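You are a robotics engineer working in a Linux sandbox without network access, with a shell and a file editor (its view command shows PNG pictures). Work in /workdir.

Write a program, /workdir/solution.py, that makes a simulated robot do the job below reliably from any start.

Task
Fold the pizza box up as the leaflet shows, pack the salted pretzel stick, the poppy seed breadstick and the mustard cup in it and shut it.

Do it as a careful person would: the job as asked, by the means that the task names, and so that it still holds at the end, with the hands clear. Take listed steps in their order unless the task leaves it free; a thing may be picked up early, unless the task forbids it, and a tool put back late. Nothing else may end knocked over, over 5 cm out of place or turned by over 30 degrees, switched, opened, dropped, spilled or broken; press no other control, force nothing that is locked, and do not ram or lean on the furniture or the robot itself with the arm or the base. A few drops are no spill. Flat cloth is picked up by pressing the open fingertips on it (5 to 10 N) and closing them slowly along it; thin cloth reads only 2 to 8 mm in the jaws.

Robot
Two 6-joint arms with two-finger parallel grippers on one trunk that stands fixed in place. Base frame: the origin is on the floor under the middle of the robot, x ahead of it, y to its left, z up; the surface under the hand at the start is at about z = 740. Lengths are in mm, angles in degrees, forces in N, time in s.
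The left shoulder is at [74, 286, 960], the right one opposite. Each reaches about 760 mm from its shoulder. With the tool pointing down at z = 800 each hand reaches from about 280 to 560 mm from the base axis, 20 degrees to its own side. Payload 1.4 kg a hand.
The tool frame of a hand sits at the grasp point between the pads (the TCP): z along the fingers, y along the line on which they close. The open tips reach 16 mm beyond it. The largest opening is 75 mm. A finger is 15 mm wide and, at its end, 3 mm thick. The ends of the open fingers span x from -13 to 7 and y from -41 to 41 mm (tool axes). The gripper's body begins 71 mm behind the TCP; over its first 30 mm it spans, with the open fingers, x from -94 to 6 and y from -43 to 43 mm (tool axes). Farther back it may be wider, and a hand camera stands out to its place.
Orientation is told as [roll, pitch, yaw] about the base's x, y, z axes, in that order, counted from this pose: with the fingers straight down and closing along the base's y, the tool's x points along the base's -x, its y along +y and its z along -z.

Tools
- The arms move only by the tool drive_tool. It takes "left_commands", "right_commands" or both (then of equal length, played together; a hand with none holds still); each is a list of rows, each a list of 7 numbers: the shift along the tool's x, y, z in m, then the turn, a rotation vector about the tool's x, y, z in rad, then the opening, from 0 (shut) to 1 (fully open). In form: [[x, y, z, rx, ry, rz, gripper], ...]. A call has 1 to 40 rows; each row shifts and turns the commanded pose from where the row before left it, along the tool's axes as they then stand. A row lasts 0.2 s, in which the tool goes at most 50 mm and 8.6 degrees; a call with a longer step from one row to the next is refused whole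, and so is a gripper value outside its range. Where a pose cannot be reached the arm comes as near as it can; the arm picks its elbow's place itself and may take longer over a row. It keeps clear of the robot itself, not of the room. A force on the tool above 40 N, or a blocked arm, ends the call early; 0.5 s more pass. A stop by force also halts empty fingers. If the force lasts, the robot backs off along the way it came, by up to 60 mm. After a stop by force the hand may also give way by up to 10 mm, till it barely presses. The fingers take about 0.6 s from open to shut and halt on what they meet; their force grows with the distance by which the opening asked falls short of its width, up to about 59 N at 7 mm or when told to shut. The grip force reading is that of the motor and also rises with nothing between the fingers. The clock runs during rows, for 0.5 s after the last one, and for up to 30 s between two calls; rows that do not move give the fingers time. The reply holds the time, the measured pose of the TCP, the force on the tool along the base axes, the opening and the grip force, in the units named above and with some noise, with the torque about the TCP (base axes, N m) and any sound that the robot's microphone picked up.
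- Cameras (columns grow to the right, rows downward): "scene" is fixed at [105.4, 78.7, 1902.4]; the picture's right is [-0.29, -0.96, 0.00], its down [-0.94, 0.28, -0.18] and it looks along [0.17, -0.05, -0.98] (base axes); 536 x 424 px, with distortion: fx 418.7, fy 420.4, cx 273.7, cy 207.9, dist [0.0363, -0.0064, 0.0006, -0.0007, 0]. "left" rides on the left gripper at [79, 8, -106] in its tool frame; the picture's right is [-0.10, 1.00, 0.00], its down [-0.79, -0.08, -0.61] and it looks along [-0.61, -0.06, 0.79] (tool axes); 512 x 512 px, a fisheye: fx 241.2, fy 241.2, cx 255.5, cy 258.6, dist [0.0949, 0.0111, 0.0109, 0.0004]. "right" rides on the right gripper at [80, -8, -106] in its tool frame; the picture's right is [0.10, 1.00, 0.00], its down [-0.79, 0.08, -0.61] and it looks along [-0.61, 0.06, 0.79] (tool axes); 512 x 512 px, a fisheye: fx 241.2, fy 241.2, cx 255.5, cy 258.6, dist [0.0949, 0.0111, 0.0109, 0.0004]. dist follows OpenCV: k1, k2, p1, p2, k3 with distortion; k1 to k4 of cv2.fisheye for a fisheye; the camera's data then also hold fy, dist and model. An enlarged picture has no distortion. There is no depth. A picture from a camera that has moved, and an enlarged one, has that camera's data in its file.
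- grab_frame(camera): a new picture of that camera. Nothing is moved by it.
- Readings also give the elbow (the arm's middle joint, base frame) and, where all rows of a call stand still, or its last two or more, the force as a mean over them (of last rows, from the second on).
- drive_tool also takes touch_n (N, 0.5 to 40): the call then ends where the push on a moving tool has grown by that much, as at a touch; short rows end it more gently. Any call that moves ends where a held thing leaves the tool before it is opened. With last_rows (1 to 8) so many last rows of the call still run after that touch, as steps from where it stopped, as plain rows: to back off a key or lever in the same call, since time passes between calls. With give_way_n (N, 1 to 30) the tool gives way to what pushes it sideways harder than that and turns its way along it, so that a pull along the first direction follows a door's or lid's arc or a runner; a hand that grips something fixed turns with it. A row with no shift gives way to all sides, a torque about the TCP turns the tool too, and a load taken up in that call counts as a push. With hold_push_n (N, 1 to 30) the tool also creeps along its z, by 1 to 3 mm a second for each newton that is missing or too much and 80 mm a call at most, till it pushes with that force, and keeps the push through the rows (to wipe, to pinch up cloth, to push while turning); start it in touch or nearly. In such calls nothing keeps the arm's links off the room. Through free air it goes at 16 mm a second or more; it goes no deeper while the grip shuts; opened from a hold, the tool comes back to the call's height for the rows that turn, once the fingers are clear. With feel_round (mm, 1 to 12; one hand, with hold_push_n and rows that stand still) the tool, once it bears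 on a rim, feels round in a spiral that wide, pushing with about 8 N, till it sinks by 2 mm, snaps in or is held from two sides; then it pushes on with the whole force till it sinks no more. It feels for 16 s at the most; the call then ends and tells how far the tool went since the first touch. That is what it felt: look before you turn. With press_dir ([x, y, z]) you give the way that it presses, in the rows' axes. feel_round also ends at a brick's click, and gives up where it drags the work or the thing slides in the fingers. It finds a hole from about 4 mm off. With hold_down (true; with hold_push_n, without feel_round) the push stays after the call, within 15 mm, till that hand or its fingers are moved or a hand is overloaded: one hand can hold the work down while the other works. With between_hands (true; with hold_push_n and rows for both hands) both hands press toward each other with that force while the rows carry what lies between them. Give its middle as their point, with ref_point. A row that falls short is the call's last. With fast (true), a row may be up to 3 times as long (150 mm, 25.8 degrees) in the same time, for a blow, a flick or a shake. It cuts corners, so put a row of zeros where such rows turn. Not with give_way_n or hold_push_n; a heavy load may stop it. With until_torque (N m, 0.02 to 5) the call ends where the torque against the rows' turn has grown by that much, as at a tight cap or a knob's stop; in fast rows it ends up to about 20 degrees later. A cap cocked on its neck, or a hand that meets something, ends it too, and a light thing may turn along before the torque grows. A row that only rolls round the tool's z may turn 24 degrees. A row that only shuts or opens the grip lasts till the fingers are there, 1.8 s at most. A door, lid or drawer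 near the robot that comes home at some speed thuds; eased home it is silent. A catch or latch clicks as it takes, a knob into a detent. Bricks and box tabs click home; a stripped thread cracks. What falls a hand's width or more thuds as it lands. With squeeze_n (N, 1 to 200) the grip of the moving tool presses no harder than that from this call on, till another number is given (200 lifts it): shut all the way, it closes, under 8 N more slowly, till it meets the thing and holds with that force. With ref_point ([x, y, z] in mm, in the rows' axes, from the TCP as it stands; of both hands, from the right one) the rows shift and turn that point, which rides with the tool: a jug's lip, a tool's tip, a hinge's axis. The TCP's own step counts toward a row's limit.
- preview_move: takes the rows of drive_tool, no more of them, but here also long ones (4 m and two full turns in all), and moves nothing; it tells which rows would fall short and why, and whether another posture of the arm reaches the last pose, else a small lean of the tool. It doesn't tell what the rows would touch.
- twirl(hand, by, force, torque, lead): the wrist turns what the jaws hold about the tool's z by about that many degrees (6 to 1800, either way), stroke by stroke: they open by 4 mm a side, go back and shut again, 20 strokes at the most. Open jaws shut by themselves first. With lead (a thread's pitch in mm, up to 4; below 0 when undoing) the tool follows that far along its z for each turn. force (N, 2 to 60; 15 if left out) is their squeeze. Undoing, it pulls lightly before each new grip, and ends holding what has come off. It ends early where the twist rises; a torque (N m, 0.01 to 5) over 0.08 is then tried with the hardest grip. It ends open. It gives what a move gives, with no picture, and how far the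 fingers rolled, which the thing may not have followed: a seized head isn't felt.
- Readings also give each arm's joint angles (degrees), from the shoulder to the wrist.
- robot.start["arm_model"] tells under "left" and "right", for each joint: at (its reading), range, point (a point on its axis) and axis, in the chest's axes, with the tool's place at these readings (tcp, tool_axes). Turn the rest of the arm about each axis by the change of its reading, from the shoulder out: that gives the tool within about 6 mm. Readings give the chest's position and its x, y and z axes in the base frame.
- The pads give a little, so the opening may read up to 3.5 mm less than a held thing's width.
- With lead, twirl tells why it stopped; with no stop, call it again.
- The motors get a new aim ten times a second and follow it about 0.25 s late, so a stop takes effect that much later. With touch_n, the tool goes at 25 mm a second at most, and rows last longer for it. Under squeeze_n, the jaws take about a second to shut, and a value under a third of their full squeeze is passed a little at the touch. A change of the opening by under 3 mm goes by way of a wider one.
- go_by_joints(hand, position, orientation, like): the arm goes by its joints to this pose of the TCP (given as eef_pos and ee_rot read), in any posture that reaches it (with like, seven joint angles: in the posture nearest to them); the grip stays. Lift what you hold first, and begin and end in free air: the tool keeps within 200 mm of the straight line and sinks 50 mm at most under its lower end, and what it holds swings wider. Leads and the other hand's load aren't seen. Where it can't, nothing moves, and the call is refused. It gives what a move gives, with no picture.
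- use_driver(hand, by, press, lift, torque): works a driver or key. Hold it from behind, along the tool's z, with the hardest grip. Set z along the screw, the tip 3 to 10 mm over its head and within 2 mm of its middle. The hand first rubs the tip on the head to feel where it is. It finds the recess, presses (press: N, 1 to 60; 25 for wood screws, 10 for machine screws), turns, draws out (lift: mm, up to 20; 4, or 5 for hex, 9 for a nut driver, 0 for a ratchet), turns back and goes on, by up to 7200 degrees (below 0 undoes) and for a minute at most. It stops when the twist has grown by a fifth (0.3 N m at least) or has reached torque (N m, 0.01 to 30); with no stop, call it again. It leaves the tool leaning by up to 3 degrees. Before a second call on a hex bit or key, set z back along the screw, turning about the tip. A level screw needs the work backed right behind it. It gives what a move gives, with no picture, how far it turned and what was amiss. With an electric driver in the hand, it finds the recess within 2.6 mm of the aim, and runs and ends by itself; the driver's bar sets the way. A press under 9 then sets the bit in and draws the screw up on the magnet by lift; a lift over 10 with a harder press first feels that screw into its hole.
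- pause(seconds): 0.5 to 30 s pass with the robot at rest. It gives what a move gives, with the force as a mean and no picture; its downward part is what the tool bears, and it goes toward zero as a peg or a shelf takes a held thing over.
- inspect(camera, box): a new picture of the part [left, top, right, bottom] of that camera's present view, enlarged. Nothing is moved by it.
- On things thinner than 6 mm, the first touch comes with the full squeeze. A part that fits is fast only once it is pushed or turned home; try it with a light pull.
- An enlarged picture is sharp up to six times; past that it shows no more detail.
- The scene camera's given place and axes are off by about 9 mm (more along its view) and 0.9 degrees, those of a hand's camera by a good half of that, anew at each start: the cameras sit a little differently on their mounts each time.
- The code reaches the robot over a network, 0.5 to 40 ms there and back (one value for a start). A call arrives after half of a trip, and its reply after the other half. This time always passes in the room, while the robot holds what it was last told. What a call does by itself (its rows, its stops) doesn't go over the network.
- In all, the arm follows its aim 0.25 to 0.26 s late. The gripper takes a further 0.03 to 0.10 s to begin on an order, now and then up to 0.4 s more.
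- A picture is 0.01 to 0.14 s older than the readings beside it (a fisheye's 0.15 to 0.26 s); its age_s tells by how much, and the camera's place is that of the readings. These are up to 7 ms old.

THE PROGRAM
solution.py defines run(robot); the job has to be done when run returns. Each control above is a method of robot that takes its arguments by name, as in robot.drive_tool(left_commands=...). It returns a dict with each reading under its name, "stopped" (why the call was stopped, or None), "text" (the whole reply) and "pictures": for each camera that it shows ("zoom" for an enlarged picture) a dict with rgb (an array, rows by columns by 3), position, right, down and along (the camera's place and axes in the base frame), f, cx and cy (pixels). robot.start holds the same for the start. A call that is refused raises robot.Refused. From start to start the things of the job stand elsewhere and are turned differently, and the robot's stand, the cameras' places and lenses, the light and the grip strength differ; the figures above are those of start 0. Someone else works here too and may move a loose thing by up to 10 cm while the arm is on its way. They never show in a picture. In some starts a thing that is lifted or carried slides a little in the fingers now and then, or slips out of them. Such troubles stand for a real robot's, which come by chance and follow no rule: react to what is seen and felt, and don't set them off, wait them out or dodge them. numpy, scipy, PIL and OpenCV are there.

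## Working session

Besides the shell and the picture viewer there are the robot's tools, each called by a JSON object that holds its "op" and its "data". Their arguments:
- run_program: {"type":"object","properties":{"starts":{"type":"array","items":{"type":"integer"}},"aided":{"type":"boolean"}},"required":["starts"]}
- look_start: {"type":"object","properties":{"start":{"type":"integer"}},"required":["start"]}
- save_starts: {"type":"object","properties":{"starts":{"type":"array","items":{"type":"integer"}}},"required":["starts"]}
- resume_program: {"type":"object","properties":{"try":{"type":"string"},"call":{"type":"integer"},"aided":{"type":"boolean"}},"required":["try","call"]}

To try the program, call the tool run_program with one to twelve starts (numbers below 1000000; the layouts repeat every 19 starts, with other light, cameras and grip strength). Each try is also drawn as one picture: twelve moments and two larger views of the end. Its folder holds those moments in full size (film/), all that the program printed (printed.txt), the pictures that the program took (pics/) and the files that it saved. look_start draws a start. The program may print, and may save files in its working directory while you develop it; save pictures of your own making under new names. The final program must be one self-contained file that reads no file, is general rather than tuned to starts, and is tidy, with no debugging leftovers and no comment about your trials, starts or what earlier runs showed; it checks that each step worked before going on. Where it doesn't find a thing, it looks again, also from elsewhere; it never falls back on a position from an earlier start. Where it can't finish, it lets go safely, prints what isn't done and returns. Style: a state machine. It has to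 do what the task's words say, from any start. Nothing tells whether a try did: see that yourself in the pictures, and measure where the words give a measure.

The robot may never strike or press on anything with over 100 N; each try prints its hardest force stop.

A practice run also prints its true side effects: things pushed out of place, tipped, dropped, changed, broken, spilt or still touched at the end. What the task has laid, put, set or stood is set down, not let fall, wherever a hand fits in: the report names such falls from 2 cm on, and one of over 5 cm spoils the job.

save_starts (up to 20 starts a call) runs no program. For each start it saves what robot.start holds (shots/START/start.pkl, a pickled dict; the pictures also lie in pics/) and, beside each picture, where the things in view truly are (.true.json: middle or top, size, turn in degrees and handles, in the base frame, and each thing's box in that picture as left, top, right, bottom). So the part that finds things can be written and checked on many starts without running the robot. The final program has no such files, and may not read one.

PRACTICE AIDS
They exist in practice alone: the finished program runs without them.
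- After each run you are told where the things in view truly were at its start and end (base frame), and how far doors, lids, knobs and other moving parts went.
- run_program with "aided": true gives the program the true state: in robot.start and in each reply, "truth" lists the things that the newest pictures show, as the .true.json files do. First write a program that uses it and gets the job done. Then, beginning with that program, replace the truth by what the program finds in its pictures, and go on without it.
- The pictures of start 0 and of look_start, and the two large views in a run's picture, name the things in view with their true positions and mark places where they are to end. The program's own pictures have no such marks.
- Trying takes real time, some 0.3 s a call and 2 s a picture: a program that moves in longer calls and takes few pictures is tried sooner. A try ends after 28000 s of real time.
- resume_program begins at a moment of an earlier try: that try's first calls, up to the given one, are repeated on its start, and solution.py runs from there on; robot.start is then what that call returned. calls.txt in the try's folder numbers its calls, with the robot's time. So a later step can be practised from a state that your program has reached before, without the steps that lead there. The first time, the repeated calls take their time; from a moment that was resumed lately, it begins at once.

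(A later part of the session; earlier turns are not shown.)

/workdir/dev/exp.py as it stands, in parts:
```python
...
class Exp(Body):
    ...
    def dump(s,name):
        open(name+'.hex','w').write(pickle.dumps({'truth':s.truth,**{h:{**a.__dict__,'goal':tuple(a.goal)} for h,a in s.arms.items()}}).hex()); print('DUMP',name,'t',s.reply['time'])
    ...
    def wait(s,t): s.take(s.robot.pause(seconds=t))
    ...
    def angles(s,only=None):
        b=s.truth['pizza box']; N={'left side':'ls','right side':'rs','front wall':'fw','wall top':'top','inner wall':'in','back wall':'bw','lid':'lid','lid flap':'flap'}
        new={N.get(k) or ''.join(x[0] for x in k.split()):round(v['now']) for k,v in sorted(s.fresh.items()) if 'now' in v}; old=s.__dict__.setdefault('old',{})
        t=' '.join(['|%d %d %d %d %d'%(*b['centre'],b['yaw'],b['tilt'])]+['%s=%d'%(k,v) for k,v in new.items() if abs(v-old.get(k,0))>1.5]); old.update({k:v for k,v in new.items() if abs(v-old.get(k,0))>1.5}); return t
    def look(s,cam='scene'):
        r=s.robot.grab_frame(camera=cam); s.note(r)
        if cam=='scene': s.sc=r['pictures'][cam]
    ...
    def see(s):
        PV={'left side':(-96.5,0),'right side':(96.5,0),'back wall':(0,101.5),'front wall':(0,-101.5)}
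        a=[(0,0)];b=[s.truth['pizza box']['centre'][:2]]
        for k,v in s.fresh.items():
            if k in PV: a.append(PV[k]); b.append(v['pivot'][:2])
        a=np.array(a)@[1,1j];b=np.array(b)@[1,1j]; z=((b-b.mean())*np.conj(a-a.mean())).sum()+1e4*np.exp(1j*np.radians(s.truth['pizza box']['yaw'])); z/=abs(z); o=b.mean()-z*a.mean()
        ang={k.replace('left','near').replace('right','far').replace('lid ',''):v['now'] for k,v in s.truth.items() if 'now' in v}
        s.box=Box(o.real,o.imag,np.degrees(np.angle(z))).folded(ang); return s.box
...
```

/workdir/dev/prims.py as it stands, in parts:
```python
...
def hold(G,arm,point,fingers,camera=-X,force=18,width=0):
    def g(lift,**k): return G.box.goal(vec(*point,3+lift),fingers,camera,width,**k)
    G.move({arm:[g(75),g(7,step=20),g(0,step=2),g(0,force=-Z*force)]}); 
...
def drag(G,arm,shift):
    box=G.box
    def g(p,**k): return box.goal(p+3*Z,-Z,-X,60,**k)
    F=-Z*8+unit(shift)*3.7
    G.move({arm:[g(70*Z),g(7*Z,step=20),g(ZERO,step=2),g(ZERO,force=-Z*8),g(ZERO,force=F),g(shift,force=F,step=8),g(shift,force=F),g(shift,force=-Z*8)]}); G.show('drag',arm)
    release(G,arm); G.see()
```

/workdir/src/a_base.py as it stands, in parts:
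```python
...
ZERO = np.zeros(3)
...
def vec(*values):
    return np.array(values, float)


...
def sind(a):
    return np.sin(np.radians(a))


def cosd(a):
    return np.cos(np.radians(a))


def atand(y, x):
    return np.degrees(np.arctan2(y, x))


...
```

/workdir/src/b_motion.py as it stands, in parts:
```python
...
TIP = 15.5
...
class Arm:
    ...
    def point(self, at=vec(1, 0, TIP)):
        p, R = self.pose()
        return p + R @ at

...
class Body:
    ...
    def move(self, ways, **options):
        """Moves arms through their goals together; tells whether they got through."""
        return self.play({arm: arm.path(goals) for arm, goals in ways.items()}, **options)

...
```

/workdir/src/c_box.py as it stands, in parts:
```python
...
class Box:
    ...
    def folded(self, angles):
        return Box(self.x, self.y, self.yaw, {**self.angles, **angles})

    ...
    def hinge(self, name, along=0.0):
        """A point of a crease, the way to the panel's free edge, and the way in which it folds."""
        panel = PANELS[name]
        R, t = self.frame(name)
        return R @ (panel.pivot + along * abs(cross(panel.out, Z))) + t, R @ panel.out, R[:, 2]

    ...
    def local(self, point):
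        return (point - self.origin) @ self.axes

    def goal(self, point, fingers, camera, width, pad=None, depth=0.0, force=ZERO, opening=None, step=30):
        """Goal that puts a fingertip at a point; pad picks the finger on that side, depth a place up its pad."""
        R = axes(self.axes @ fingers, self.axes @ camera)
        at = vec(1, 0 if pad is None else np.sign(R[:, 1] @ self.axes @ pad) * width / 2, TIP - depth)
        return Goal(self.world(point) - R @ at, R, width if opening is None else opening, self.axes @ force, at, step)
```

```bash
cd /workdir && ls && ls runs && cat src/a_base.py src/b_motion.py
```

```text
dev
e.py
last.sh
m.png
mk.sh
mont.py
pics
rs.sh
runs
shots
solution.py
src
start0
t.py
t2.py
002_start6
003_start1
004_start1
004_start18
005_start12
006_start12
006_start18
006_start4
007_start12
008_start12
009_start12
010_start12
011_start12
012_start12
013_start12
014_start12
015_start12
016_start12
017_start12
018_start12
019_start12
020_start12
021_start12
022_start12
023_start12
024_start12
025_start12
026_start12
027_start12
028_start12
029_start12
030_start12
"""Folds a pizza box from its flat blank, packs two bread sticks and a mustard cup and shuts it."""
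from collections import namedtuple

import cv2
import numpy as np
from scipy.optimize import least_squares
from scipy.spatial.transform import Rotation

X, Y, Z = np.eye(3)
ZERO = np.zeros(3)
HANDS = ('left', 'right')
TABLE = 740.0


class Upset(Exception):
    """A move did not run as planned."""


class GiveUp(Exception):
    """A step cannot be finished."""


# ---------------------------------------------------------------- geometry

def vec(*values):
    return np.array(values, float)


def norm(v):
    return float(np.linalg.norm(v))


def unit(v):
    return np.asarray(v, float) / norm(v)


def sind(a):
    return np.sin(np.radians(a))


def cosd(a):
    return np.cos(np.radians(a))


def atand(y, x):
    return np.degrees(np.arctan2(y, x))


def wrap(a, period=360.0):
    return (a + period / 2) % period - period / 2


def cross(a, b):
    return vec(a[1] * b[2] - a[2] * b[1], a[2] * b[0] - a[0] * b[2], a[0] * b[1] - a[1] * b[0])


def rx(a):
    c, s = cosd(a), sind(a)
    return np.array([[1, 0, 0], [0, c, -s], [0, s, c]])


def ry(a):
    c, s = cosd(a), sind(a)
    return np.array([[c, 0, s], [0, 1, 0], [-s, 0, c]])


def rz(a):
    c, s = cosd(a), sind(a)
    return np.array([[c, -s, 0], [s, c, 0], [0, 0, 1]])


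def turn(w):
    """Matrix of a rotation vector in degrees."""
    return cv2.Rodrigues(np.radians(np.asarray(w, float)))[0]


def turn_of(R):
    """Rotation vector of a matrix, in degrees."""
    return np.degrees(Rotation.from_matrix(R).as_rotvec())


def axes(z, x):
    """Tool axes with the fingers along z and the camera toward x."""
    z = unit(z)
    x = unit(x - z * (z @ x))
    return np.column_stack([x, cross(z, x), z])


# ---------------------------------------------------------------- arms

SHOULDER = {'left': vec(60, 300, 960), 'right': vec(60, -300, 960)}
STIFFNESS = np.radians([80, 80, 80, 10, 10, 10])   # N m per degree
FRICTION_LAG = vec(.2, .48, .4, .3, .32, .28)      # degrees
FLEX = vec(.05, .05, .05, .45, .7, .5)             # degrees per N m that the readings miss
JOINT_LIMIT = vec(150, 150, 150, 88.5, 88.5, 118)
MAX_LEAD = 100                                     # mm by which a command may lie beyond the tool
TIP = 15.5
OPEN = 75.0

# Where the TCP truly is to be, the opening, the force that the tool point `at` is to exert,
# and how many mm a row may cover on the way there.
Goal = namedtuple('Goal', 'p R opening force at step', defaults=(ZERO, ZERO, 30))


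def chain(hand, q):
    """TCP, tool axes and the (point, axis) of each joint."""
    p, R = SHOULDER[hand], rz(q[0])
    joints = [(p, Z)]
    for link, angle in ((vec(20, 0, 0), q[1]), (vec(0, 0, 264), q[2]), (vec(-60, 0, 245), q[3])):
        p = p + R @ link
        joints.append((p, R[:, 1]))
        R = R @ ry(angle)
    p = p + R[:, 2] * 73.9
    joints.append((p, -R[:, 0]))
    R = R @ rx(-q[4])
    joints.append((p, -R[:, 2]))
    R = R @ rz(-q[5])
    return p + R @ vec(44, 0, 166.7), R, joints


def solve_joints(hand, p, R):
    """Joint angles for a pose, and the room left to the nearest limit (about degrees)."""
    wrist = p - R @ vec(44, 0, 166.7) - SHOULDER[hand]
    q1 = atand(wrist[1], wrist[0])
    out, across, z = vec(cosd(q1), sind(q1), 0), vec(-sind(q1), cosd(q1), 0), R[:, 2]
    link = unit(z - across * (across @ z))
    reach = wrist - 73.9 * link - 20 * out
    bend = np.degrees(np.arccos(np.clip((reach @ reach - 264 ** 2 - 252.2 ** 2) / (528 * 252.2), -1, .99)))
    q2 = atand(reach @ out, reach[2]) - atand(252.2 * sind(bend), 264 + 252.2 * cosd(bend))
    q3 = bend + 13.78
    side = cross(link, across)
    q = vec(q1, q2, q3, atand(link @ out, link[2]) % 360 - q2 - q3, np.degrees(np.arcsin(across @ z)),
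            atand(cross(side, R[:, 0]) @ z, -side @ R[:, 0]))
    return q, min((513 - norm(reach)) / 3, *(JOINT_LIMIT - abs(q)))


def jacobian(joints, point):
    """Joint torques (N m) per newton at a point."""
    return np.array([cross(axis, point - origin) for origin, axis in joints]) / 1000


def true_pose(hand, cal, q):
    """Tool pose at joint readings q; cal holds joint offsets, sag and the shoulder's error."""
    _, R, joints = chain(hand, q)
    at = [origin for origin, _ in joints]
    masses = (((at[1] + at[2]) / 2, 1.4), ((at[2] + at[3]) / 2, 1.0),
              ((at[3] + at[4]) / 2 + joints[4][1] * 40, .45), (at[4] + R[:, 2] * 50, 1.0))
    q = q + cal[:6]
    for i in range(1, 5):
        lever = sum(m * (c - at[i]) for c, m in masses[i - 1:])
        q[i] += cal[5 + i] * cross(lever, joints[i][1])[2] * .00981
    p, R, _ = chain(hand, q)
    base = turn(cal[13:16])
    return base @ (p - SHOULDER[hand]) + SHOULDER[hand] + cal[10:13], base @ R


def blend(a, b, t):
    R = a.R @ turn(turn_of(a.R.T @ b.R) * t)
    return Goal(a.p + (b.p - a.p) * t, R, a.opening + (b.opening - a.opening) * t,
                a.force + (b.force - a.force) * t, a.at + (b.at - a.at) * t)


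class Arm:
    """Turns true goals into commands, allowing for the soft joints and their friction."""

    def __init__(self, hand, reply):
        self.hand = hand
        self.cal = np.zeros(22)
        self.read(reply)
        self.resync(self.width)

    def read(self, reply):
        R = Rotation.from_euler('xyz', reply[self.hand + '_ee_rot'], degrees=True).as_matrix()
        self.reading = vec(*reply[self.hand + '_eef_pos']), R * vec(-1, 1, -1)
        self.q = solve_joints(self.hand, *self.reading)[0]
        self.width = reply[self.hand + '_grip_width']

    def resync(self, opening):
        self.command = self.reading
        self.q_command = self.q
        self.q_wanted = self.q
        self.heading = np.zeros(6)
        self.goal = Goal(*true_pose(self.hand, self.cal, self.q), opening)

    def load(self):
        """Joint torques by which the arm presses on something."""
        return STIFFNESS * (self.q_command - FRICTION_LAG * self.heading - self.q)

    def pose(self):
        return true_pose(self.hand, self.cal, self.q - FLEX * self.load())

    def point(self, at=vec(1, 0, TIP)):
        p, R = self.pose()
        return p + R @ at

    def push(self, at=vec(1, 0, TIP)):
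        """Force that a point of the tool exerts."""
        p, R, joints = chain(self.hand, self.q)
        weight = 1 / (STIFFNESS * FRICTION_LAG + .08)
        return np.linalg.lstsq(jacobian(joints, p + R @ at) * weight[:, None], self.load() * weight, rcond=None)[0]

    def aim(self, goal):
        """Joint command for a goal, and its room to the limits."""
        p, R = goal.p, goal.R
        q, room = solve_joints(self.hand, p, R)
        for _ in range(2):
            p_true, R_true = true_pose(self.hand, self.cal, q)
            p_read, R_read, _ = chain(self.hand, q)
            q, room = solve_joints(self.hand, p + p_read - p_true, R @ R_true.T @ R_read)
        p, R, joints = chain(self.hand, q)
        J = jacobian(joints, p + R @ goal.at)
        lead = (1 / STIFFNESS + FLEX) * (J @ goal.force)
        q = q + lead * min(1, MAX_LEAD / (norm(J.T @ np.radians(lead)) * 1000 + 1e-6))
        return np.clip(q, -JOINT_LIMIT, JOINT_LIMIT), min(room, q[2] - 22, *(JOINT_LIMIT - abs(q)))

    def path(self, goals):
        """(joints, opening) for each row of a straight way through the goals."""
        rows = []
        for goal in goals:
            start = self.goal
            count = int(np.ceil(max(norm(goal.p - start.p) / goal.step, norm(turn_of(start.R.T @ goal.R)) / 7,
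                                    norm(goal.force - start.force) / 7, 1e-6)))
            for i in range(count):
                between = blend(start, goal, (i + 1) / count)
                q, room = self.aim(between)
                if room < 0: print('UNREACH', self.hand, between.p.round(), q.round(), round(room))
                rows.append((q, between.opening))
            self.goal = goal
        return rows

    def rows(self, q, opening):
        """Rows of drive_tool that take the command to these joint angles."""
        self.heading = np.clip(self.heading + (q - self.q_wanted) / .3, -1, 1)
        self.q_wanted = q
        start, self.q_command = self.q_command, q + FRICTION_LAG * self.heading
        p, R, _ = chain(self.hand, self.q_command)
        count = int(max(norm(p - self.command[0]) / 46, norm(turn_of(self.command[1].T @ R)) / 8.2)) + 1
        count += count > 1
        rows = []
        for i in range(count):
            p0, R0 = self.command
            p, R, _ = chain(self.hand, start + (self.q_command - start) * (i + 1) / count)
            rows.append([*(R0.T @ (p - p0) / 1000).tolist(), *np.radians(turn_of(R0.T @ R)).tolist(),
                         float(np.clip(opening / OPEN, 0, 1))])
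            self.command = p, R
        return rows


class Body:
    """Both arms behind one way of moving."""

    def __init__(self, robot):
        self.robot = robot
        self.reply = robot.start
        self.arms = {hand: Arm(hand, robot.start) for hand in HANDS}

    def take(self, reply):
        self.reply = reply
        for arm in self.arms.values():
            arm.read(reply)

    def move(self, ways, **options):
        """Moves arms through their goals together; tells whether they got through."""
        return self.play({arm: arm.path(goals) for arm, goals in ways.items()}, **options)

    def play(self, paths, **options):
        length = max(map(len, paths.values()))
        self.heard = ''
        index = 0
        while index < length:
            batch = {arm: [] for arm in paths}
            size = 0
            while index < length and size < 30:
                for arm, path in paths.items():
                    batch[arm] += arm.rows(*path[min(index, len(path) - 1)])
                size = max(map(len, batch.values()))
                for rows in batch.values():
                    rows += [[0.] * 6 + rows[-1][6:]] * (size - len(rows))
                index += 1
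            self.take(self.robot.drive_tool(**{arm.hand + '_commands': rows for arm, rows in batch.items()}, **options))
            text = self.reply['text']
            self.heard += text
            odd=[l for l in text.split('\n') if not l.startswith(('time','left_','right_','chest','left joints','right joints','stops so'))]
            if odd: print('!!',self.reply['time'],str(odd)[:230])
            if self.reply['stopped'] or 'hand out' in text:
                raise Upset(self.reply['stopped'] or 'a pose was out of reach')
```

```bash
cd /workdir && cat src/c_box.py dev/exp.py dev/prims.py e.py mk.sh rs.sh last.sh
```

```text
# ---------------------------------------------------------------- the blank

def mirrored(polygon):
    return [(-u, v) for u, v in polygon][::-1]


def symmetric(half):
    return half + mirrored(half)


# Box frame: u across the blank and away from the robot, v toward the lid, z up from the table.
Panel = namedtuple('Panel', 'parent pivot out outline')
SIDE = [(96.5, -99.5), (148, -99.5), (148, 99.5), (96.5, 99.5)]
FRONT_EAR = [(99.5, -159), (135, -159), (146, -138), (146, -98.2), (99.5, -98.2)]
BACK_EAR = [(100.5, 98.2), (146, 98.2), (146, 137), (136, 157), (100.5, 157)]
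WING = [(92.2, 158.5), (101, 161), (110, 166.5), (119, 176), (126.5, 187), (136, 206), (136, 323), (92.2, 340)]
PANELS = {
    'base': Panel(None, ZERO, Y, symmetric([(96.5, -101.5), (96.5, 101.5)])),
    'far side': Panel('base', 96.5 * X, X, SIDE),
    'near side': Panel('base', -96.5 * X, -X, mirrored(SIDE)),
    'far front ear': Panel('far side', -98.2 * Y, -Y, FRONT_EAR),
    'near front ear': Panel('near side', -98.2 * Y, -Y, mirrored(FRONT_EAR)),
    'far back ear': Panel('far side', 98.2 * Y, Y, BACK_EAR),
    'near back ear': Panel('near side', 98.2 * Y, Y, mirrored(BACK_EAR)),
    'front wall': Panel('base', -101.5 * Y, -Y, symmetric([(98, -152.7), (98, -101.5)])),
    'wall top': Panel('front wall', -152.7 * Y, -Y, symmetric([(94.5, -159.6), (94.5, -152.7)])),
    'inner wall': Panel('wall top', -159.6 * Y, -Y,
                        symmetric([(36, -210), (39, -213), (68, -213), (71, -210), (91, -210), (94, -159.6)])),
    'back wall': Panel('base', 101.5 * Y, Y, symmetric([(97, 101.5), (97, 152.5)])),
    'lid': Panel('back wall', 152.5 * Y, Y, symmetric([(92.2, 152.5), (92.2, 345.5)])),
    'far wing': Panel('lid', 92.2 * X, X, WING),
    'near wing': Panel('lid', -92.2 * X, -X, mirrored(WING)),
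    'flap': Panel('lid', 345.5 * Y, Y, symmetric([(88, 345.5), (75.5, 390)])),
}


class Box:
    """Pose of the blank on the table and the angle of each crease."""

    def __init__(self, x, y, yaw, angles=None):
        self.x, self.y, self.yaw = x, y, yaw
        self.angles = dict(angles or dict.fromkeys(PANELS, 0.0))
        self.origin = vec(x, y, TABLE)
        self.axes = rz(yaw) * vec(np.sign(cosd(yaw)), 1, 1)

    def folded(self, angles):
        return Box(self.x, self.y, self.yaw, {**self.angles, **angles})

    def frame(self, name):
        """Rotation and shift that take a panel from the flat blank to its place in the box frame."""
        if name is None:
            return np.eye(3), 1.5 * Z
        panel = PANELS[name]
        R, t = self.frame(panel.parent)
        fold = turn(cross(panel.out, Z) * self.angles[name])
        return R @ fold, t + R @ (panel.pivot - fold @ panel.pivot)

    def hinge(self, name, along=0.0):
        """A point of a crease, the way to the panel's free edge, and the way in which it folds."""
        panel = PANELS[name]
        R, t = self.frame(name)
        return R @ (panel.pivot + along * abs(cross(panel.out, Z))) + t, R @ panel.out, R[:, 2]

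    def world(self, point):
        return self.origin + np.asarray(point) @ self.axes.T

    def local(self, point):
        return (point - self.origin) @ self.axes

    def goal(self, point, fingers, camera, width, pad=None, depth=0.0, force=ZERO, opening=None, step=30):
        """Goal that puts a fingertip at a point; pad picks the finger on that side, depth a place up its pad."""
        R = axes(self.axes @ fingers, self.axes @ camera)
        at = vec(1, 0 if pad is None else np.sign(R[:, 1] @ self.axes @ pad) * width / 2, TIP - depth)
        return Goal(self.world(point) - R @ at, R, width if opening is None else opening, self.axes @ force, at, step)


import pickle
np.set_printoptions(precision=1,suppress=True,linewidth=200)
NAMES={'side':'side','front ear':'front ear','back ear':'back ear','lid wing':'wing'}
class Exp(Body):
    def __init__(s,robot,state=None):
        Body.__init__(s,robot); s.truth={}; s.calls=0
        for h,a in s.arms.items(): a.cal=CAL[h][0]; a.resync(a.width)
        s.L,s.R=s.arms['left'],s.arms['right']
        if state:
            d=pickle.loads(bytes.fromhex(state)); s.truth=d.pop('truth',{})
            for h,d in d.items(): s.arms[h].__dict__.update(d); s.arms[h].goal=Goal(*d['goal'])
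        s.note(robot.start); s.see()
    def dump(s,name):
        open(name+'.hex','w').write(pickle.dumps({'truth':s.truth,**{h:{**a.__dict__,'goal':tuple(a.goal)} for h,a in s.arms.items()}}).hex()); print('DUMP',name,'t',s.reply['time'])
    def take(s,r): Body.take(s,r); s.note(r)
    def wait(s,t): s.take(s.robot.pause(seconds=t))
    def note(s,r):
        s.fresh={x['name'].replace('pizza box ',''):x for x in r.get('truth',[])}; s.truth.update(s.fresh)
    def angles(s,only=None):
        b=s.truth['pizza box']; N={'left side':'ls','right side':'rs','front wall':'fw','wall top':'top','inner wall':'in','back wall':'bw','lid':'lid','lid flap':'flap'}
        new={N.get(k) or ''.join(x[0] for x in k.split()):round(v['now']) for k,v in sorted(s.fresh.items()) if 'now' in v}; old=s.__dict__.setdefault('old',{})
        t=' '.join(['|%d %d %d %d %d'%(*b['centre'],b['yaw'],b['tilt'])]+['%s=%d'%(k,v) for k,v in new.items() if abs(v-old.get(k,0))>1.5]); old.update({k:v for k,v in new.items() if abs(v-old.get(k,0))>1.5}); return t
    def look(s,cam='scene'):
        r=s.robot.grab_frame(camera=cam); s.note(r)
        if cam=='scene': s.sc=r['pictures'][cam]
    def zoom(s,P=(0,0,0),half=170):
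        if not hasattr(s,'sc'): s.look()
        c=s.sc; d=s.box.world(vec(*P))-c['position']; z=d@c['along']; x=c['cx']+c['f']*(d@c['right'])/z; y=c['cy']+c['f']*(d@c['down'])/z; w=half*c['f']/z
        s.note(s.robot.inspect(camera='scene',box=[int(max(0,x-w)),int(max(0,y-w*.79)),int(min(535,x+w)),int(min(423,y+w*.79))]))
    def see(s):
        PV={'left side':(-96.5,0),'right side':(96.5,0),'back wall':(0,101.5),'front wall':(0,-101.5)}
        a=[(0,0)];b=[s.truth['pizza box']['centre'][:2]]
        for k,v in s.fresh.items():
            if k in PV: a.append(PV[k]); b.append(v['pivot'][:2])
        a=np.array(a)@[1,1j];b=np.array(b)@[1,1j]; z=((b-b.mean())*np.conj(a-a.mean())).sum()+1e4*np.exp(1j*np.radians(s.truth['pizza box']['yaw'])); z/=abs(z); o=b.mean()-z*a.mean()
        ang={k.replace('left','near').replace('right','far').replace('lid ',''):v['now'] for k,v in s.truth.items() if 'now' in v}
        s.box=Box(o.real,o.imag,np.degrees(np.angle(z))).folded(ang); return s.box
    def show(s,tag,a):
        at=a.goal.at*vec(1,0,0)+vec(0,np.sign(a.goal.at[1])*a.width/2,TIP)
        print(tag,s.box.local(a.point(at)),'F',a.push(a.goal.at)@s.box.axes,a.width,s.angles())
def pinch(G,arm,name,along,length,camera,lean,top=28,press=18,squeeze=13):
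    box=G.box; hinge,out,_=box.folded({name:0}).hinge(name,along); pin=hinge-out*(70.5-length)+1.5*Z
    def pose(tilt,width,force=ZERO,lift=0,**k): return box.goal(pin+lift*Z,-Z*cosd(tilt)+out*sind(tilt)-camera*lean,camera,width,-out,force=force,**k)
    G.move({arm:[pose(-3,75,lift=70),pose(-3,75,lift=7,step=20),pose(-3,75,step=2),pose(-3,75,-Z*press)]}); 
    push=-Z*press-out*1.5
    G.move({arm:[pose(-3,70.5,push,opening=0,step=1.2)]*3},squeeze_n=squeeze); G.show('shut',arm)
    way=[]
    for a in np.linspace(4,top,5):
        x,z=arm.width-length+length*cosd(a),length*sind(a)-3; way.append(pose(atand(z,x),np.hypot(x,z),push+out*2.5*a/top,opening=0))
    G.move({arm:way}); G.show('tilt',arm); G.wait(4); G.show('held',arm)
    G.move({arm:[pose(atand(z,x),75),pose(atand(z,x),75,lift=10),pose(0,75,lift=45)]},squeeze_n=200); G.show('rel',arm); G.see()
def hold(G,arm,point,fingers,camera=-X,force=18,width=0):
    def g(lift,**k): return G.box.goal(vec(*point,3+lift),fingers,camera,width,**k)
    G.move({arm:[g(75),g(7,step=20),g(0,step=2),g(0,force=-Z*force)]}); 
def release(G,arm,lift=75):
    g=arm.goal._replace(p=arm.pose()[0],step=20)
    G.move({arm:[g._replace(force=ZERO),g._replace(force=ZERO,p=g.p+lift*Z)]})
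def sweep(G,arm,name,along,length,camera,lean):
    box=G.box; hinge,out,_=box.folded({name:0}).hinge(name,along); start=box.angles[name]; depth=length*sind(start)-2
    def pose(a,back=0,lift=0,fc=0,fl=0,r=length,**k):
        _,d,m=box.folded({name:a}).hinge(name,along); tilt=np.interp(a,(50,100),(-15,0))
        return box.goal(hinge+d*r-m*1.5+out*back+lift*Z,-Z*cosd(tilt)+out*sind(tilt)-camera*lean,camera,60,out,np.interp(a,(90,115),(depth,0)),force=m*fl-d*fc,**k)
    G.move({arm:[pose(start,6,35),pose(start,6,6,step=12),pose(start,6,step=3),pose(start,fc=3,step=3)]}); G.show('hook',arm)
    G.move({arm:[pose(a,fc=np.interp(a,(40,80),(3,0)),fl=1.3) for a in np.arange(start+6,90,7)]}); G.show('up',arm)
    G.move({arm:[pose(a,fl=np.interp(a,(90,135),(2,4.5)),r=np.interp(a,(90,115),(length,length-12))) for a in np.linspace(95,135,6)]}); G.show('over',arm)
    G.wait(7)
    G.move({arm:[pose(a,r=length-8) for a in (130,115,100,85,70)]+[pose(70,lift=40)]}); G.show('rel',arm); G.see()
def ear(G,arm,name,fingers,camera):
    box=G.box; s=1 if 'far' in name else -1
    def pose(a,off=7,lift=0,fl=0,**k):
        h,d,m=box.folded({name:a}).hinge(name,s*131)
        return box.goal(h+d*38-m*off+lift*Z,fingers,camera,0,force=m*fl,**k)
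    G.move({arm:[pose(0,20,45),pose(0,20,step=15)]+[pose(a,fl=1) for a in np.linspace(0,135,10)]}); G.show('over',arm)
    G.wait(7)
    G.move({arm:[pose(a) for a in (125,105,85)]+[pose(70,lift=45)]}); G.show('rel',arm); G.see()

def drag(G,arm,shift):
    box=G.box
    def g(p,**k): return box.goal(p+3*Z,-Z,-X,60,**k)
    F=-Z*8+unit(shift)*3.7
    G.move({arm:[g(70*Z),g(7*Z,step=20),g(ZERO,step=2),g(ZERO,force=-Z*8),g(ZERO,force=F),g(shift,force=F,step=8),g(shift,force=F),g(shift,force=-Z*8)]}); G.show('drag',arm)
    release(G,arm); G.see()
def run(robot):
    G=Exp(robot); R=G.R; L=G.L
    drag(G,R,vec(-35,10,0)); G.look('right')
    hold(G,L,(0,70),vec(.15,-.5,-1))
    pinch(G,R,'near side',-50,51.5,-Y,.25)
    sweep(G,R,'near side',-50,51.5,-Y,.25); G.look('right')
    pinch(G,R,'far side',-50,51.5,-Y,.25)
    sweep(G,R,'far side',-50,51.5,-Y,.5)
    G.dump('a')
    ear(G,R,'far front ear',vec(.1,.2,-1),-X)
    ear(G,R,'near front ear',vec(.1,.2,-1),-X)
    G.look(); G.dump('b')
cat src/a_base.py src/b_motion.py src/c_box.py dev/cal12.py dev/exp.py dev/prims.py - > solution.py
(echo "STATE='$(cat runs/$1_start*/${2:-a}.hex)'"; cat e.py) | sh mk.sh; tail -1 runs/$1_start*/calls.txt
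ls -dt runs/* | head -1
```

```bash
cd /workdir && grep -v UNREACH runs/030_start12/printed.txt | head -60; ls runs/030_start12 runs/030_start12/film; echo; grep -v UNREACH runs/020_start12/printed.txt | head -40; cat dev/cal12.py
```

```text
drag [-33.1  10.2   3.3] F [-0.2  0.  -8.2] 59.9 |393 -58 741 4 0
shut [-82.1 -51.    3.6] F [  2.    0.3 -19.9] 63.8 |393 -58 741 4 0
tilt [-84.2 -49.9   4.6] F [ -1.1  -0.1 -17.4] 42.8 |393 -58 741 4 0 ls=4
held [-87.1 -49.9   4.6] F [ -2.5   0.5 -14.3] 0.0 |393 -58 741 4 0
rel [-77.  -50.6  49. ] F [ 0.2  0.2 -0.8] 74.7 |393 -58 741 4 0
hook [-147.1  -48.8    2.1] F [ 3.1 -0.1 -0.6] 60.0 |393 -58 741 4 0
up [-89.9 -46.9  52.8] F [ 0.1 -0.1  0.2] 59.7 |393 -58 741 4 0 ls=6
over [-42.8 -46.2  29.4] F [-0.  -0.1 -0. ] 59.7 |393 -58 741 4 0
rel [-114.   -47.9   88.9] F [ 0.3 -0.  -1.5] 59.7 |393 -58 741 4 0
shut [ 83.1 -48.6   4.9] F [ -1.6  -0.3 -18.5] 64.6 |393 -58 741 4 0
tilt [ 83.2 -48.9   5.7] F [  0.7  -0.3 -17.8] 42.6 |393 -58 741 4 0
held [ 84.3 -50.4   5.4] F [  2.2  -0.8 -19.1] 0.9 |393 -58 741 4 0
rel [ 76.2 -49.9  47.7] F [ 0.3  0.  -0.2] 74.7 |393 -58 741 4 0
hook [126.6 -52.5   5.8] F [-1.3  0.  -1. ] 59.9 |393 -58 741 4 0
up [ 92.3 -50.1  51.5] F [ 0.2 -0.1 -0.1] 59.9 |393 -58 741 4 0
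over [ 25.2 -59.2  10.8] F [ 0.2  0.  -0.2] 59.9 |393 -58 741 4 0
rel [114.7 -50.6  92.5] F [ 0.3  0.1 -0.5] 59.9 |393 -58 741 4 0
DUMP a t 77.7
over [128.5 -70.3  31.1] F [ 0.3 -0.2 -0.1] 0.0 |393 -58 741 4 0
rel [ 133.1 -118.5   81.7] F [ 0.6  0.5 -2.1] 0.0 |393 -58 741 4 0
!! 95.5 ["right hand out of reach, approached as far as the arm can: row 12 (row 12: the arm would meet the robot's body; short by 12.0 mm and 0.0 degrees)"]
Traceback (most recent call last):
  File "solution.py", line 461, in run
    ear(G,R,'near front ear',vec(.1,.2,-1),-X)
    ~~~^^^^^^^^^^^^^^^^^^^^^^^^^^^^^^^^^^^^^^^
  File "solution.py", line 441, in ear
    G.move({arm:[pose(0,20,45),pose(0,20,step=15)]+[pose(a,fl=1) for a in np.linspace(0,135,10)]}); G.show('over',arm)
    ~~~~~~^^^^^^^^^^^^^^^^^^^^^^^^^^^^^^^^^^^^^^^^^^^^^^^^^^^^^^^^^^^^^^^^^^^^^^^^^^^^^^^^^^^^^^^^
  File "solution.py", line 264, in move
    return self.play({arm: arm.path(goals) for arm, goals in ways.items()}, **options)
           ~~~~~~~~~^^^^^^^^^^^^^^^^^^^^^^^^^^^^^^^^^^^^^^^^^^^^^^^^^^^^^^^^^^^^^^^^^^
  File "solution.py", line 286, in play
    raise Upset(self.reply['stopped'] or 'a pose was out of reach')
<run_path>.Upset: a pose was out of reach
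runs/030_start12:
a.hex
calls.txt
film
film.png
pics
printed.txt
solution.py

runs/030_start12/film:
00_0s.png
01_6s.png
02_13s.png
03_27s.png
04_34s.png
05_44s.png
06_50s.png
07_58s.png
08_66s.png
09_83s.png
10_91s.png
11_96s.png

[1.3, 1.5, 21.9] 0.0 press [36.3 -0.7  4.1] [-38.6  -1.2   3.8] F [ -0.1  -0.1 -20.3] 74.9 |417 -61 741 6 0
[0.1, 0.5, 21.3] 3.4 3 [34.8 -0.7  4. ] [-37.8  -1.2   3.9] F [ -0.2  -0.1 -20.2] 72.6 |417 -61 741 6 0
[0.0, -0.3, 20.7] 3.2 4 [34.8 -0.7  4. ] [-37.8  -1.2   3.9] F [ -0.2  -0.1 -20.2] 72.6 |417 -61 741 6 0
[1.3, 0.9, 21.1] 3.3 5 [34.8 -0.7  4. ] [-37.8  -1.2   3.9] F [ -0.2  -0.1 -20.2] 72.6 |417 -61 741 6 0
[-0.2, 0.1, 21.4] 7.8 6 [33.7 -0.3  4. ] [-36.4  -0.7   3.7] F [ -0.2  -0.1 -20.1] 70.1 |417 -61 741 6 0
[0.4, 0.1, 21.3] 7.5 8 [33.7 -0.3  4.1] [-36.4  -0.7   3.8] F [ -0.2  -0.1 -20.1] 70.1 |417 -61 741 6 0
[0.4, 0.2, 20.8] 7.8 10 [33.7 -0.3  4.1] [-36.4  -0.7   3.8] F [ -0.2  -0.1 -20.1] 70.1 |417 -61 741 6 0
[0.7, 0.4, 21.9] 7.5 12 [33.7 -0.3  4.1] [-36.4  -0.7   3.8] F [ -0.2  -0.1 -20.1] 70.1 |417 -61 741 6 0
[1.9, -0.8, 22.3] 0.0 press [-80.5   0.    3.7] [-154.9   -0.6    0.6] F [  0.2  -0.2 -20.9] 74.5 |417 -61 741 6 0
[-6.5, -2.8, 19.0] 11.4 shut [-82.6  -1.7   3.4] [-148.4   -1.9    0.7] F [  6.1   0.1 -20.3] 65.9 |415 -61 741 6 0
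[-9.2, -1.7, 20.3] 14.6 12 [-83.7  -2.5   3.3] [-148.3   -2.5   12.1] F [  6.7  -0.2 -21.2] 65.2 |415 -61 741 6 0 ls=13
[-8.6, -1.8, 21.6] 12.8 27 [-83.9  -3.2   4.3] [-143.9   -3.    25.6] F [  6.6  -0.  -20.6] 63.6 |415 -61 741 5 0 ls=29
[-11.2, -6.5, 19.3] 0.2 40 [-84.9  -2.5   5. ] [-115.3   -2.7   21.4] F [  6.    0.7 -18.8] 34.6 |417 -60 741 6 0 ls=15
[2.2, 3.1, -0.5] 0.0 rel [-77.8   0.2  25. ] [-152.7    0.6   24.8] F [-0.1 -0.1  0.2] 74.9 |417 -60 741 6 0 ls=15
CAL={
'left' :[np.array(a) for a in [[0.0143, -0.5447, 0.5409, 1.802, 0.1605, -1.1139, 0.0547, 0.0875, 0.3889, 0.7482, 11.5195, -1.3392, -2.4086, 0.2832, -0.5444, 0.0037, 1.5683, 0.7403, -4.4206, -0.3686, 0.1832, -0.1822], [79.7945, 7.7553, -106.6798], [[-0.0974, -0.7869, -0.6094], [0.9952, -0.0766, -0.0601], [0.0006, -0.6123, 0.7906]]] ],
'right' :[np.array(a) for a in [[-0.4018, -0.2467, 0.6278, -0.8124, 1.5058, -4.3042, 0.0517, -0.0294, 0.5166, 0.9099, -1.4267, -4.1146, -2.6748, -0.0423, -0.8867, -0.1004, 5.3118, 0.3385, 0.8839, -0.3298, 0.1625, -0.2663], [79.2489, -7.9, -106.3081], [[0.0982, -0.787, -0.609], [0.9952, 0.0778, 0.0599], [0.0002, -0.612, 0.7909]]] ],
}
```

View /workdir/start0/pics/000_scene.png

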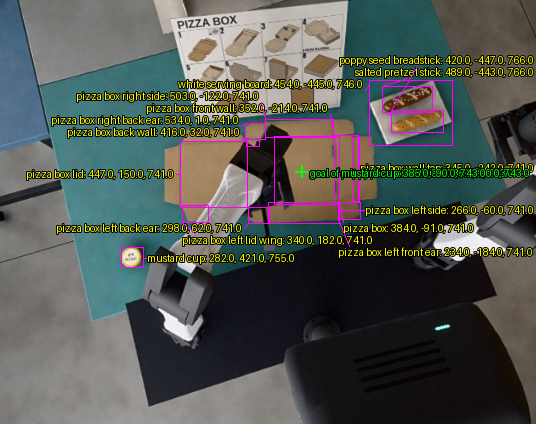

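```bash
cd /workdir && cat > e.py <<'E'
def trial(G,arm,name,along,length,camera,lean,t0,ff,squeeze,press=18,top=13):
    box=G.box; hinge,out,_=box.folded({name:0}).hinge(name,along); pin=hinge-out*(70.5-length)+1.5*Z
    def pose(tilt,width,force=ZERO,lift=0,**k): return box.goal(pin+lift*Z,-Z*cosd(tilt)+out*sind(tilt)-camera*lean,camera,width,-out,force=force,**k)
    def st():
        s=np.sign(arm.goal.at[1]); i,o=[box.local(arm.point(vec(1,k*s*arm.width/2,TIP))) for k in (1,-1)]
        return '[%.1f %.1f|%.1f %.1f w%.0f g%.0f a%.1f]'%(i@out,i[2],o@out,o[2],arm.width,G.reply['right_grasp_force'],G.truth[name.replace('near','left').replace('far','right')]['now'])
    G.move({arm:[pose(t0,75,lift=25),pose(t0,75,lift=9,step=20),pose(t0,75,step=2.3),pose(t0,75,-Z*press)]})
    push=-Z*press-out*ff
    G.move({arm:[pose(t0,70.5,push,opening=0,step=1.2)]*3},squeeze_n=squeeze); t=st()
    way=[]
    for a in np.linspace(4,top,2):
        x,z=arm.width-length+length*cosd(a),length*sind(a)-3; way.append(pose(atand(z,x),np.hypot(x,z),push,opening=0))
    G.move({arm:way}); t+=st(); G.wait(1.5); t+=st()
    G.move({arm:[pose(0,75,-Z*5),pose(0,75),pose(0,75,lift=10),pose(0,75,lift=25)]},squeeze_n=200); G.see()
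    print(name[0],lean,t0,ff,squeeze,t,'rest %.0f'%G.box.angles[name])
def run(robot):
    G=Exp(robot); R=G.R; L=G.L
    drag(G,R,vec(-45,10,0)); G.look('right')
    hold(G,L,(0,70),vec(.15,-.5,-1)); G.dump('a')
    for name in ('near side','far side'):
        for lean,t0,ff,sq in [(.25,-3,1.5,13),(.25,-6,1.5,13),(.25,-3,6,13),(.25,-6,6,13),(0,-3,1.5,13),(0,-6,6,13),(.25,-6,9,13),(.25,-6,6,17)]:
            trial(G,R,name,-50,51.5,-Y,lean,t0,ff,sq)
E
sh mk.sh < e.py
```

```text
(no output)
```

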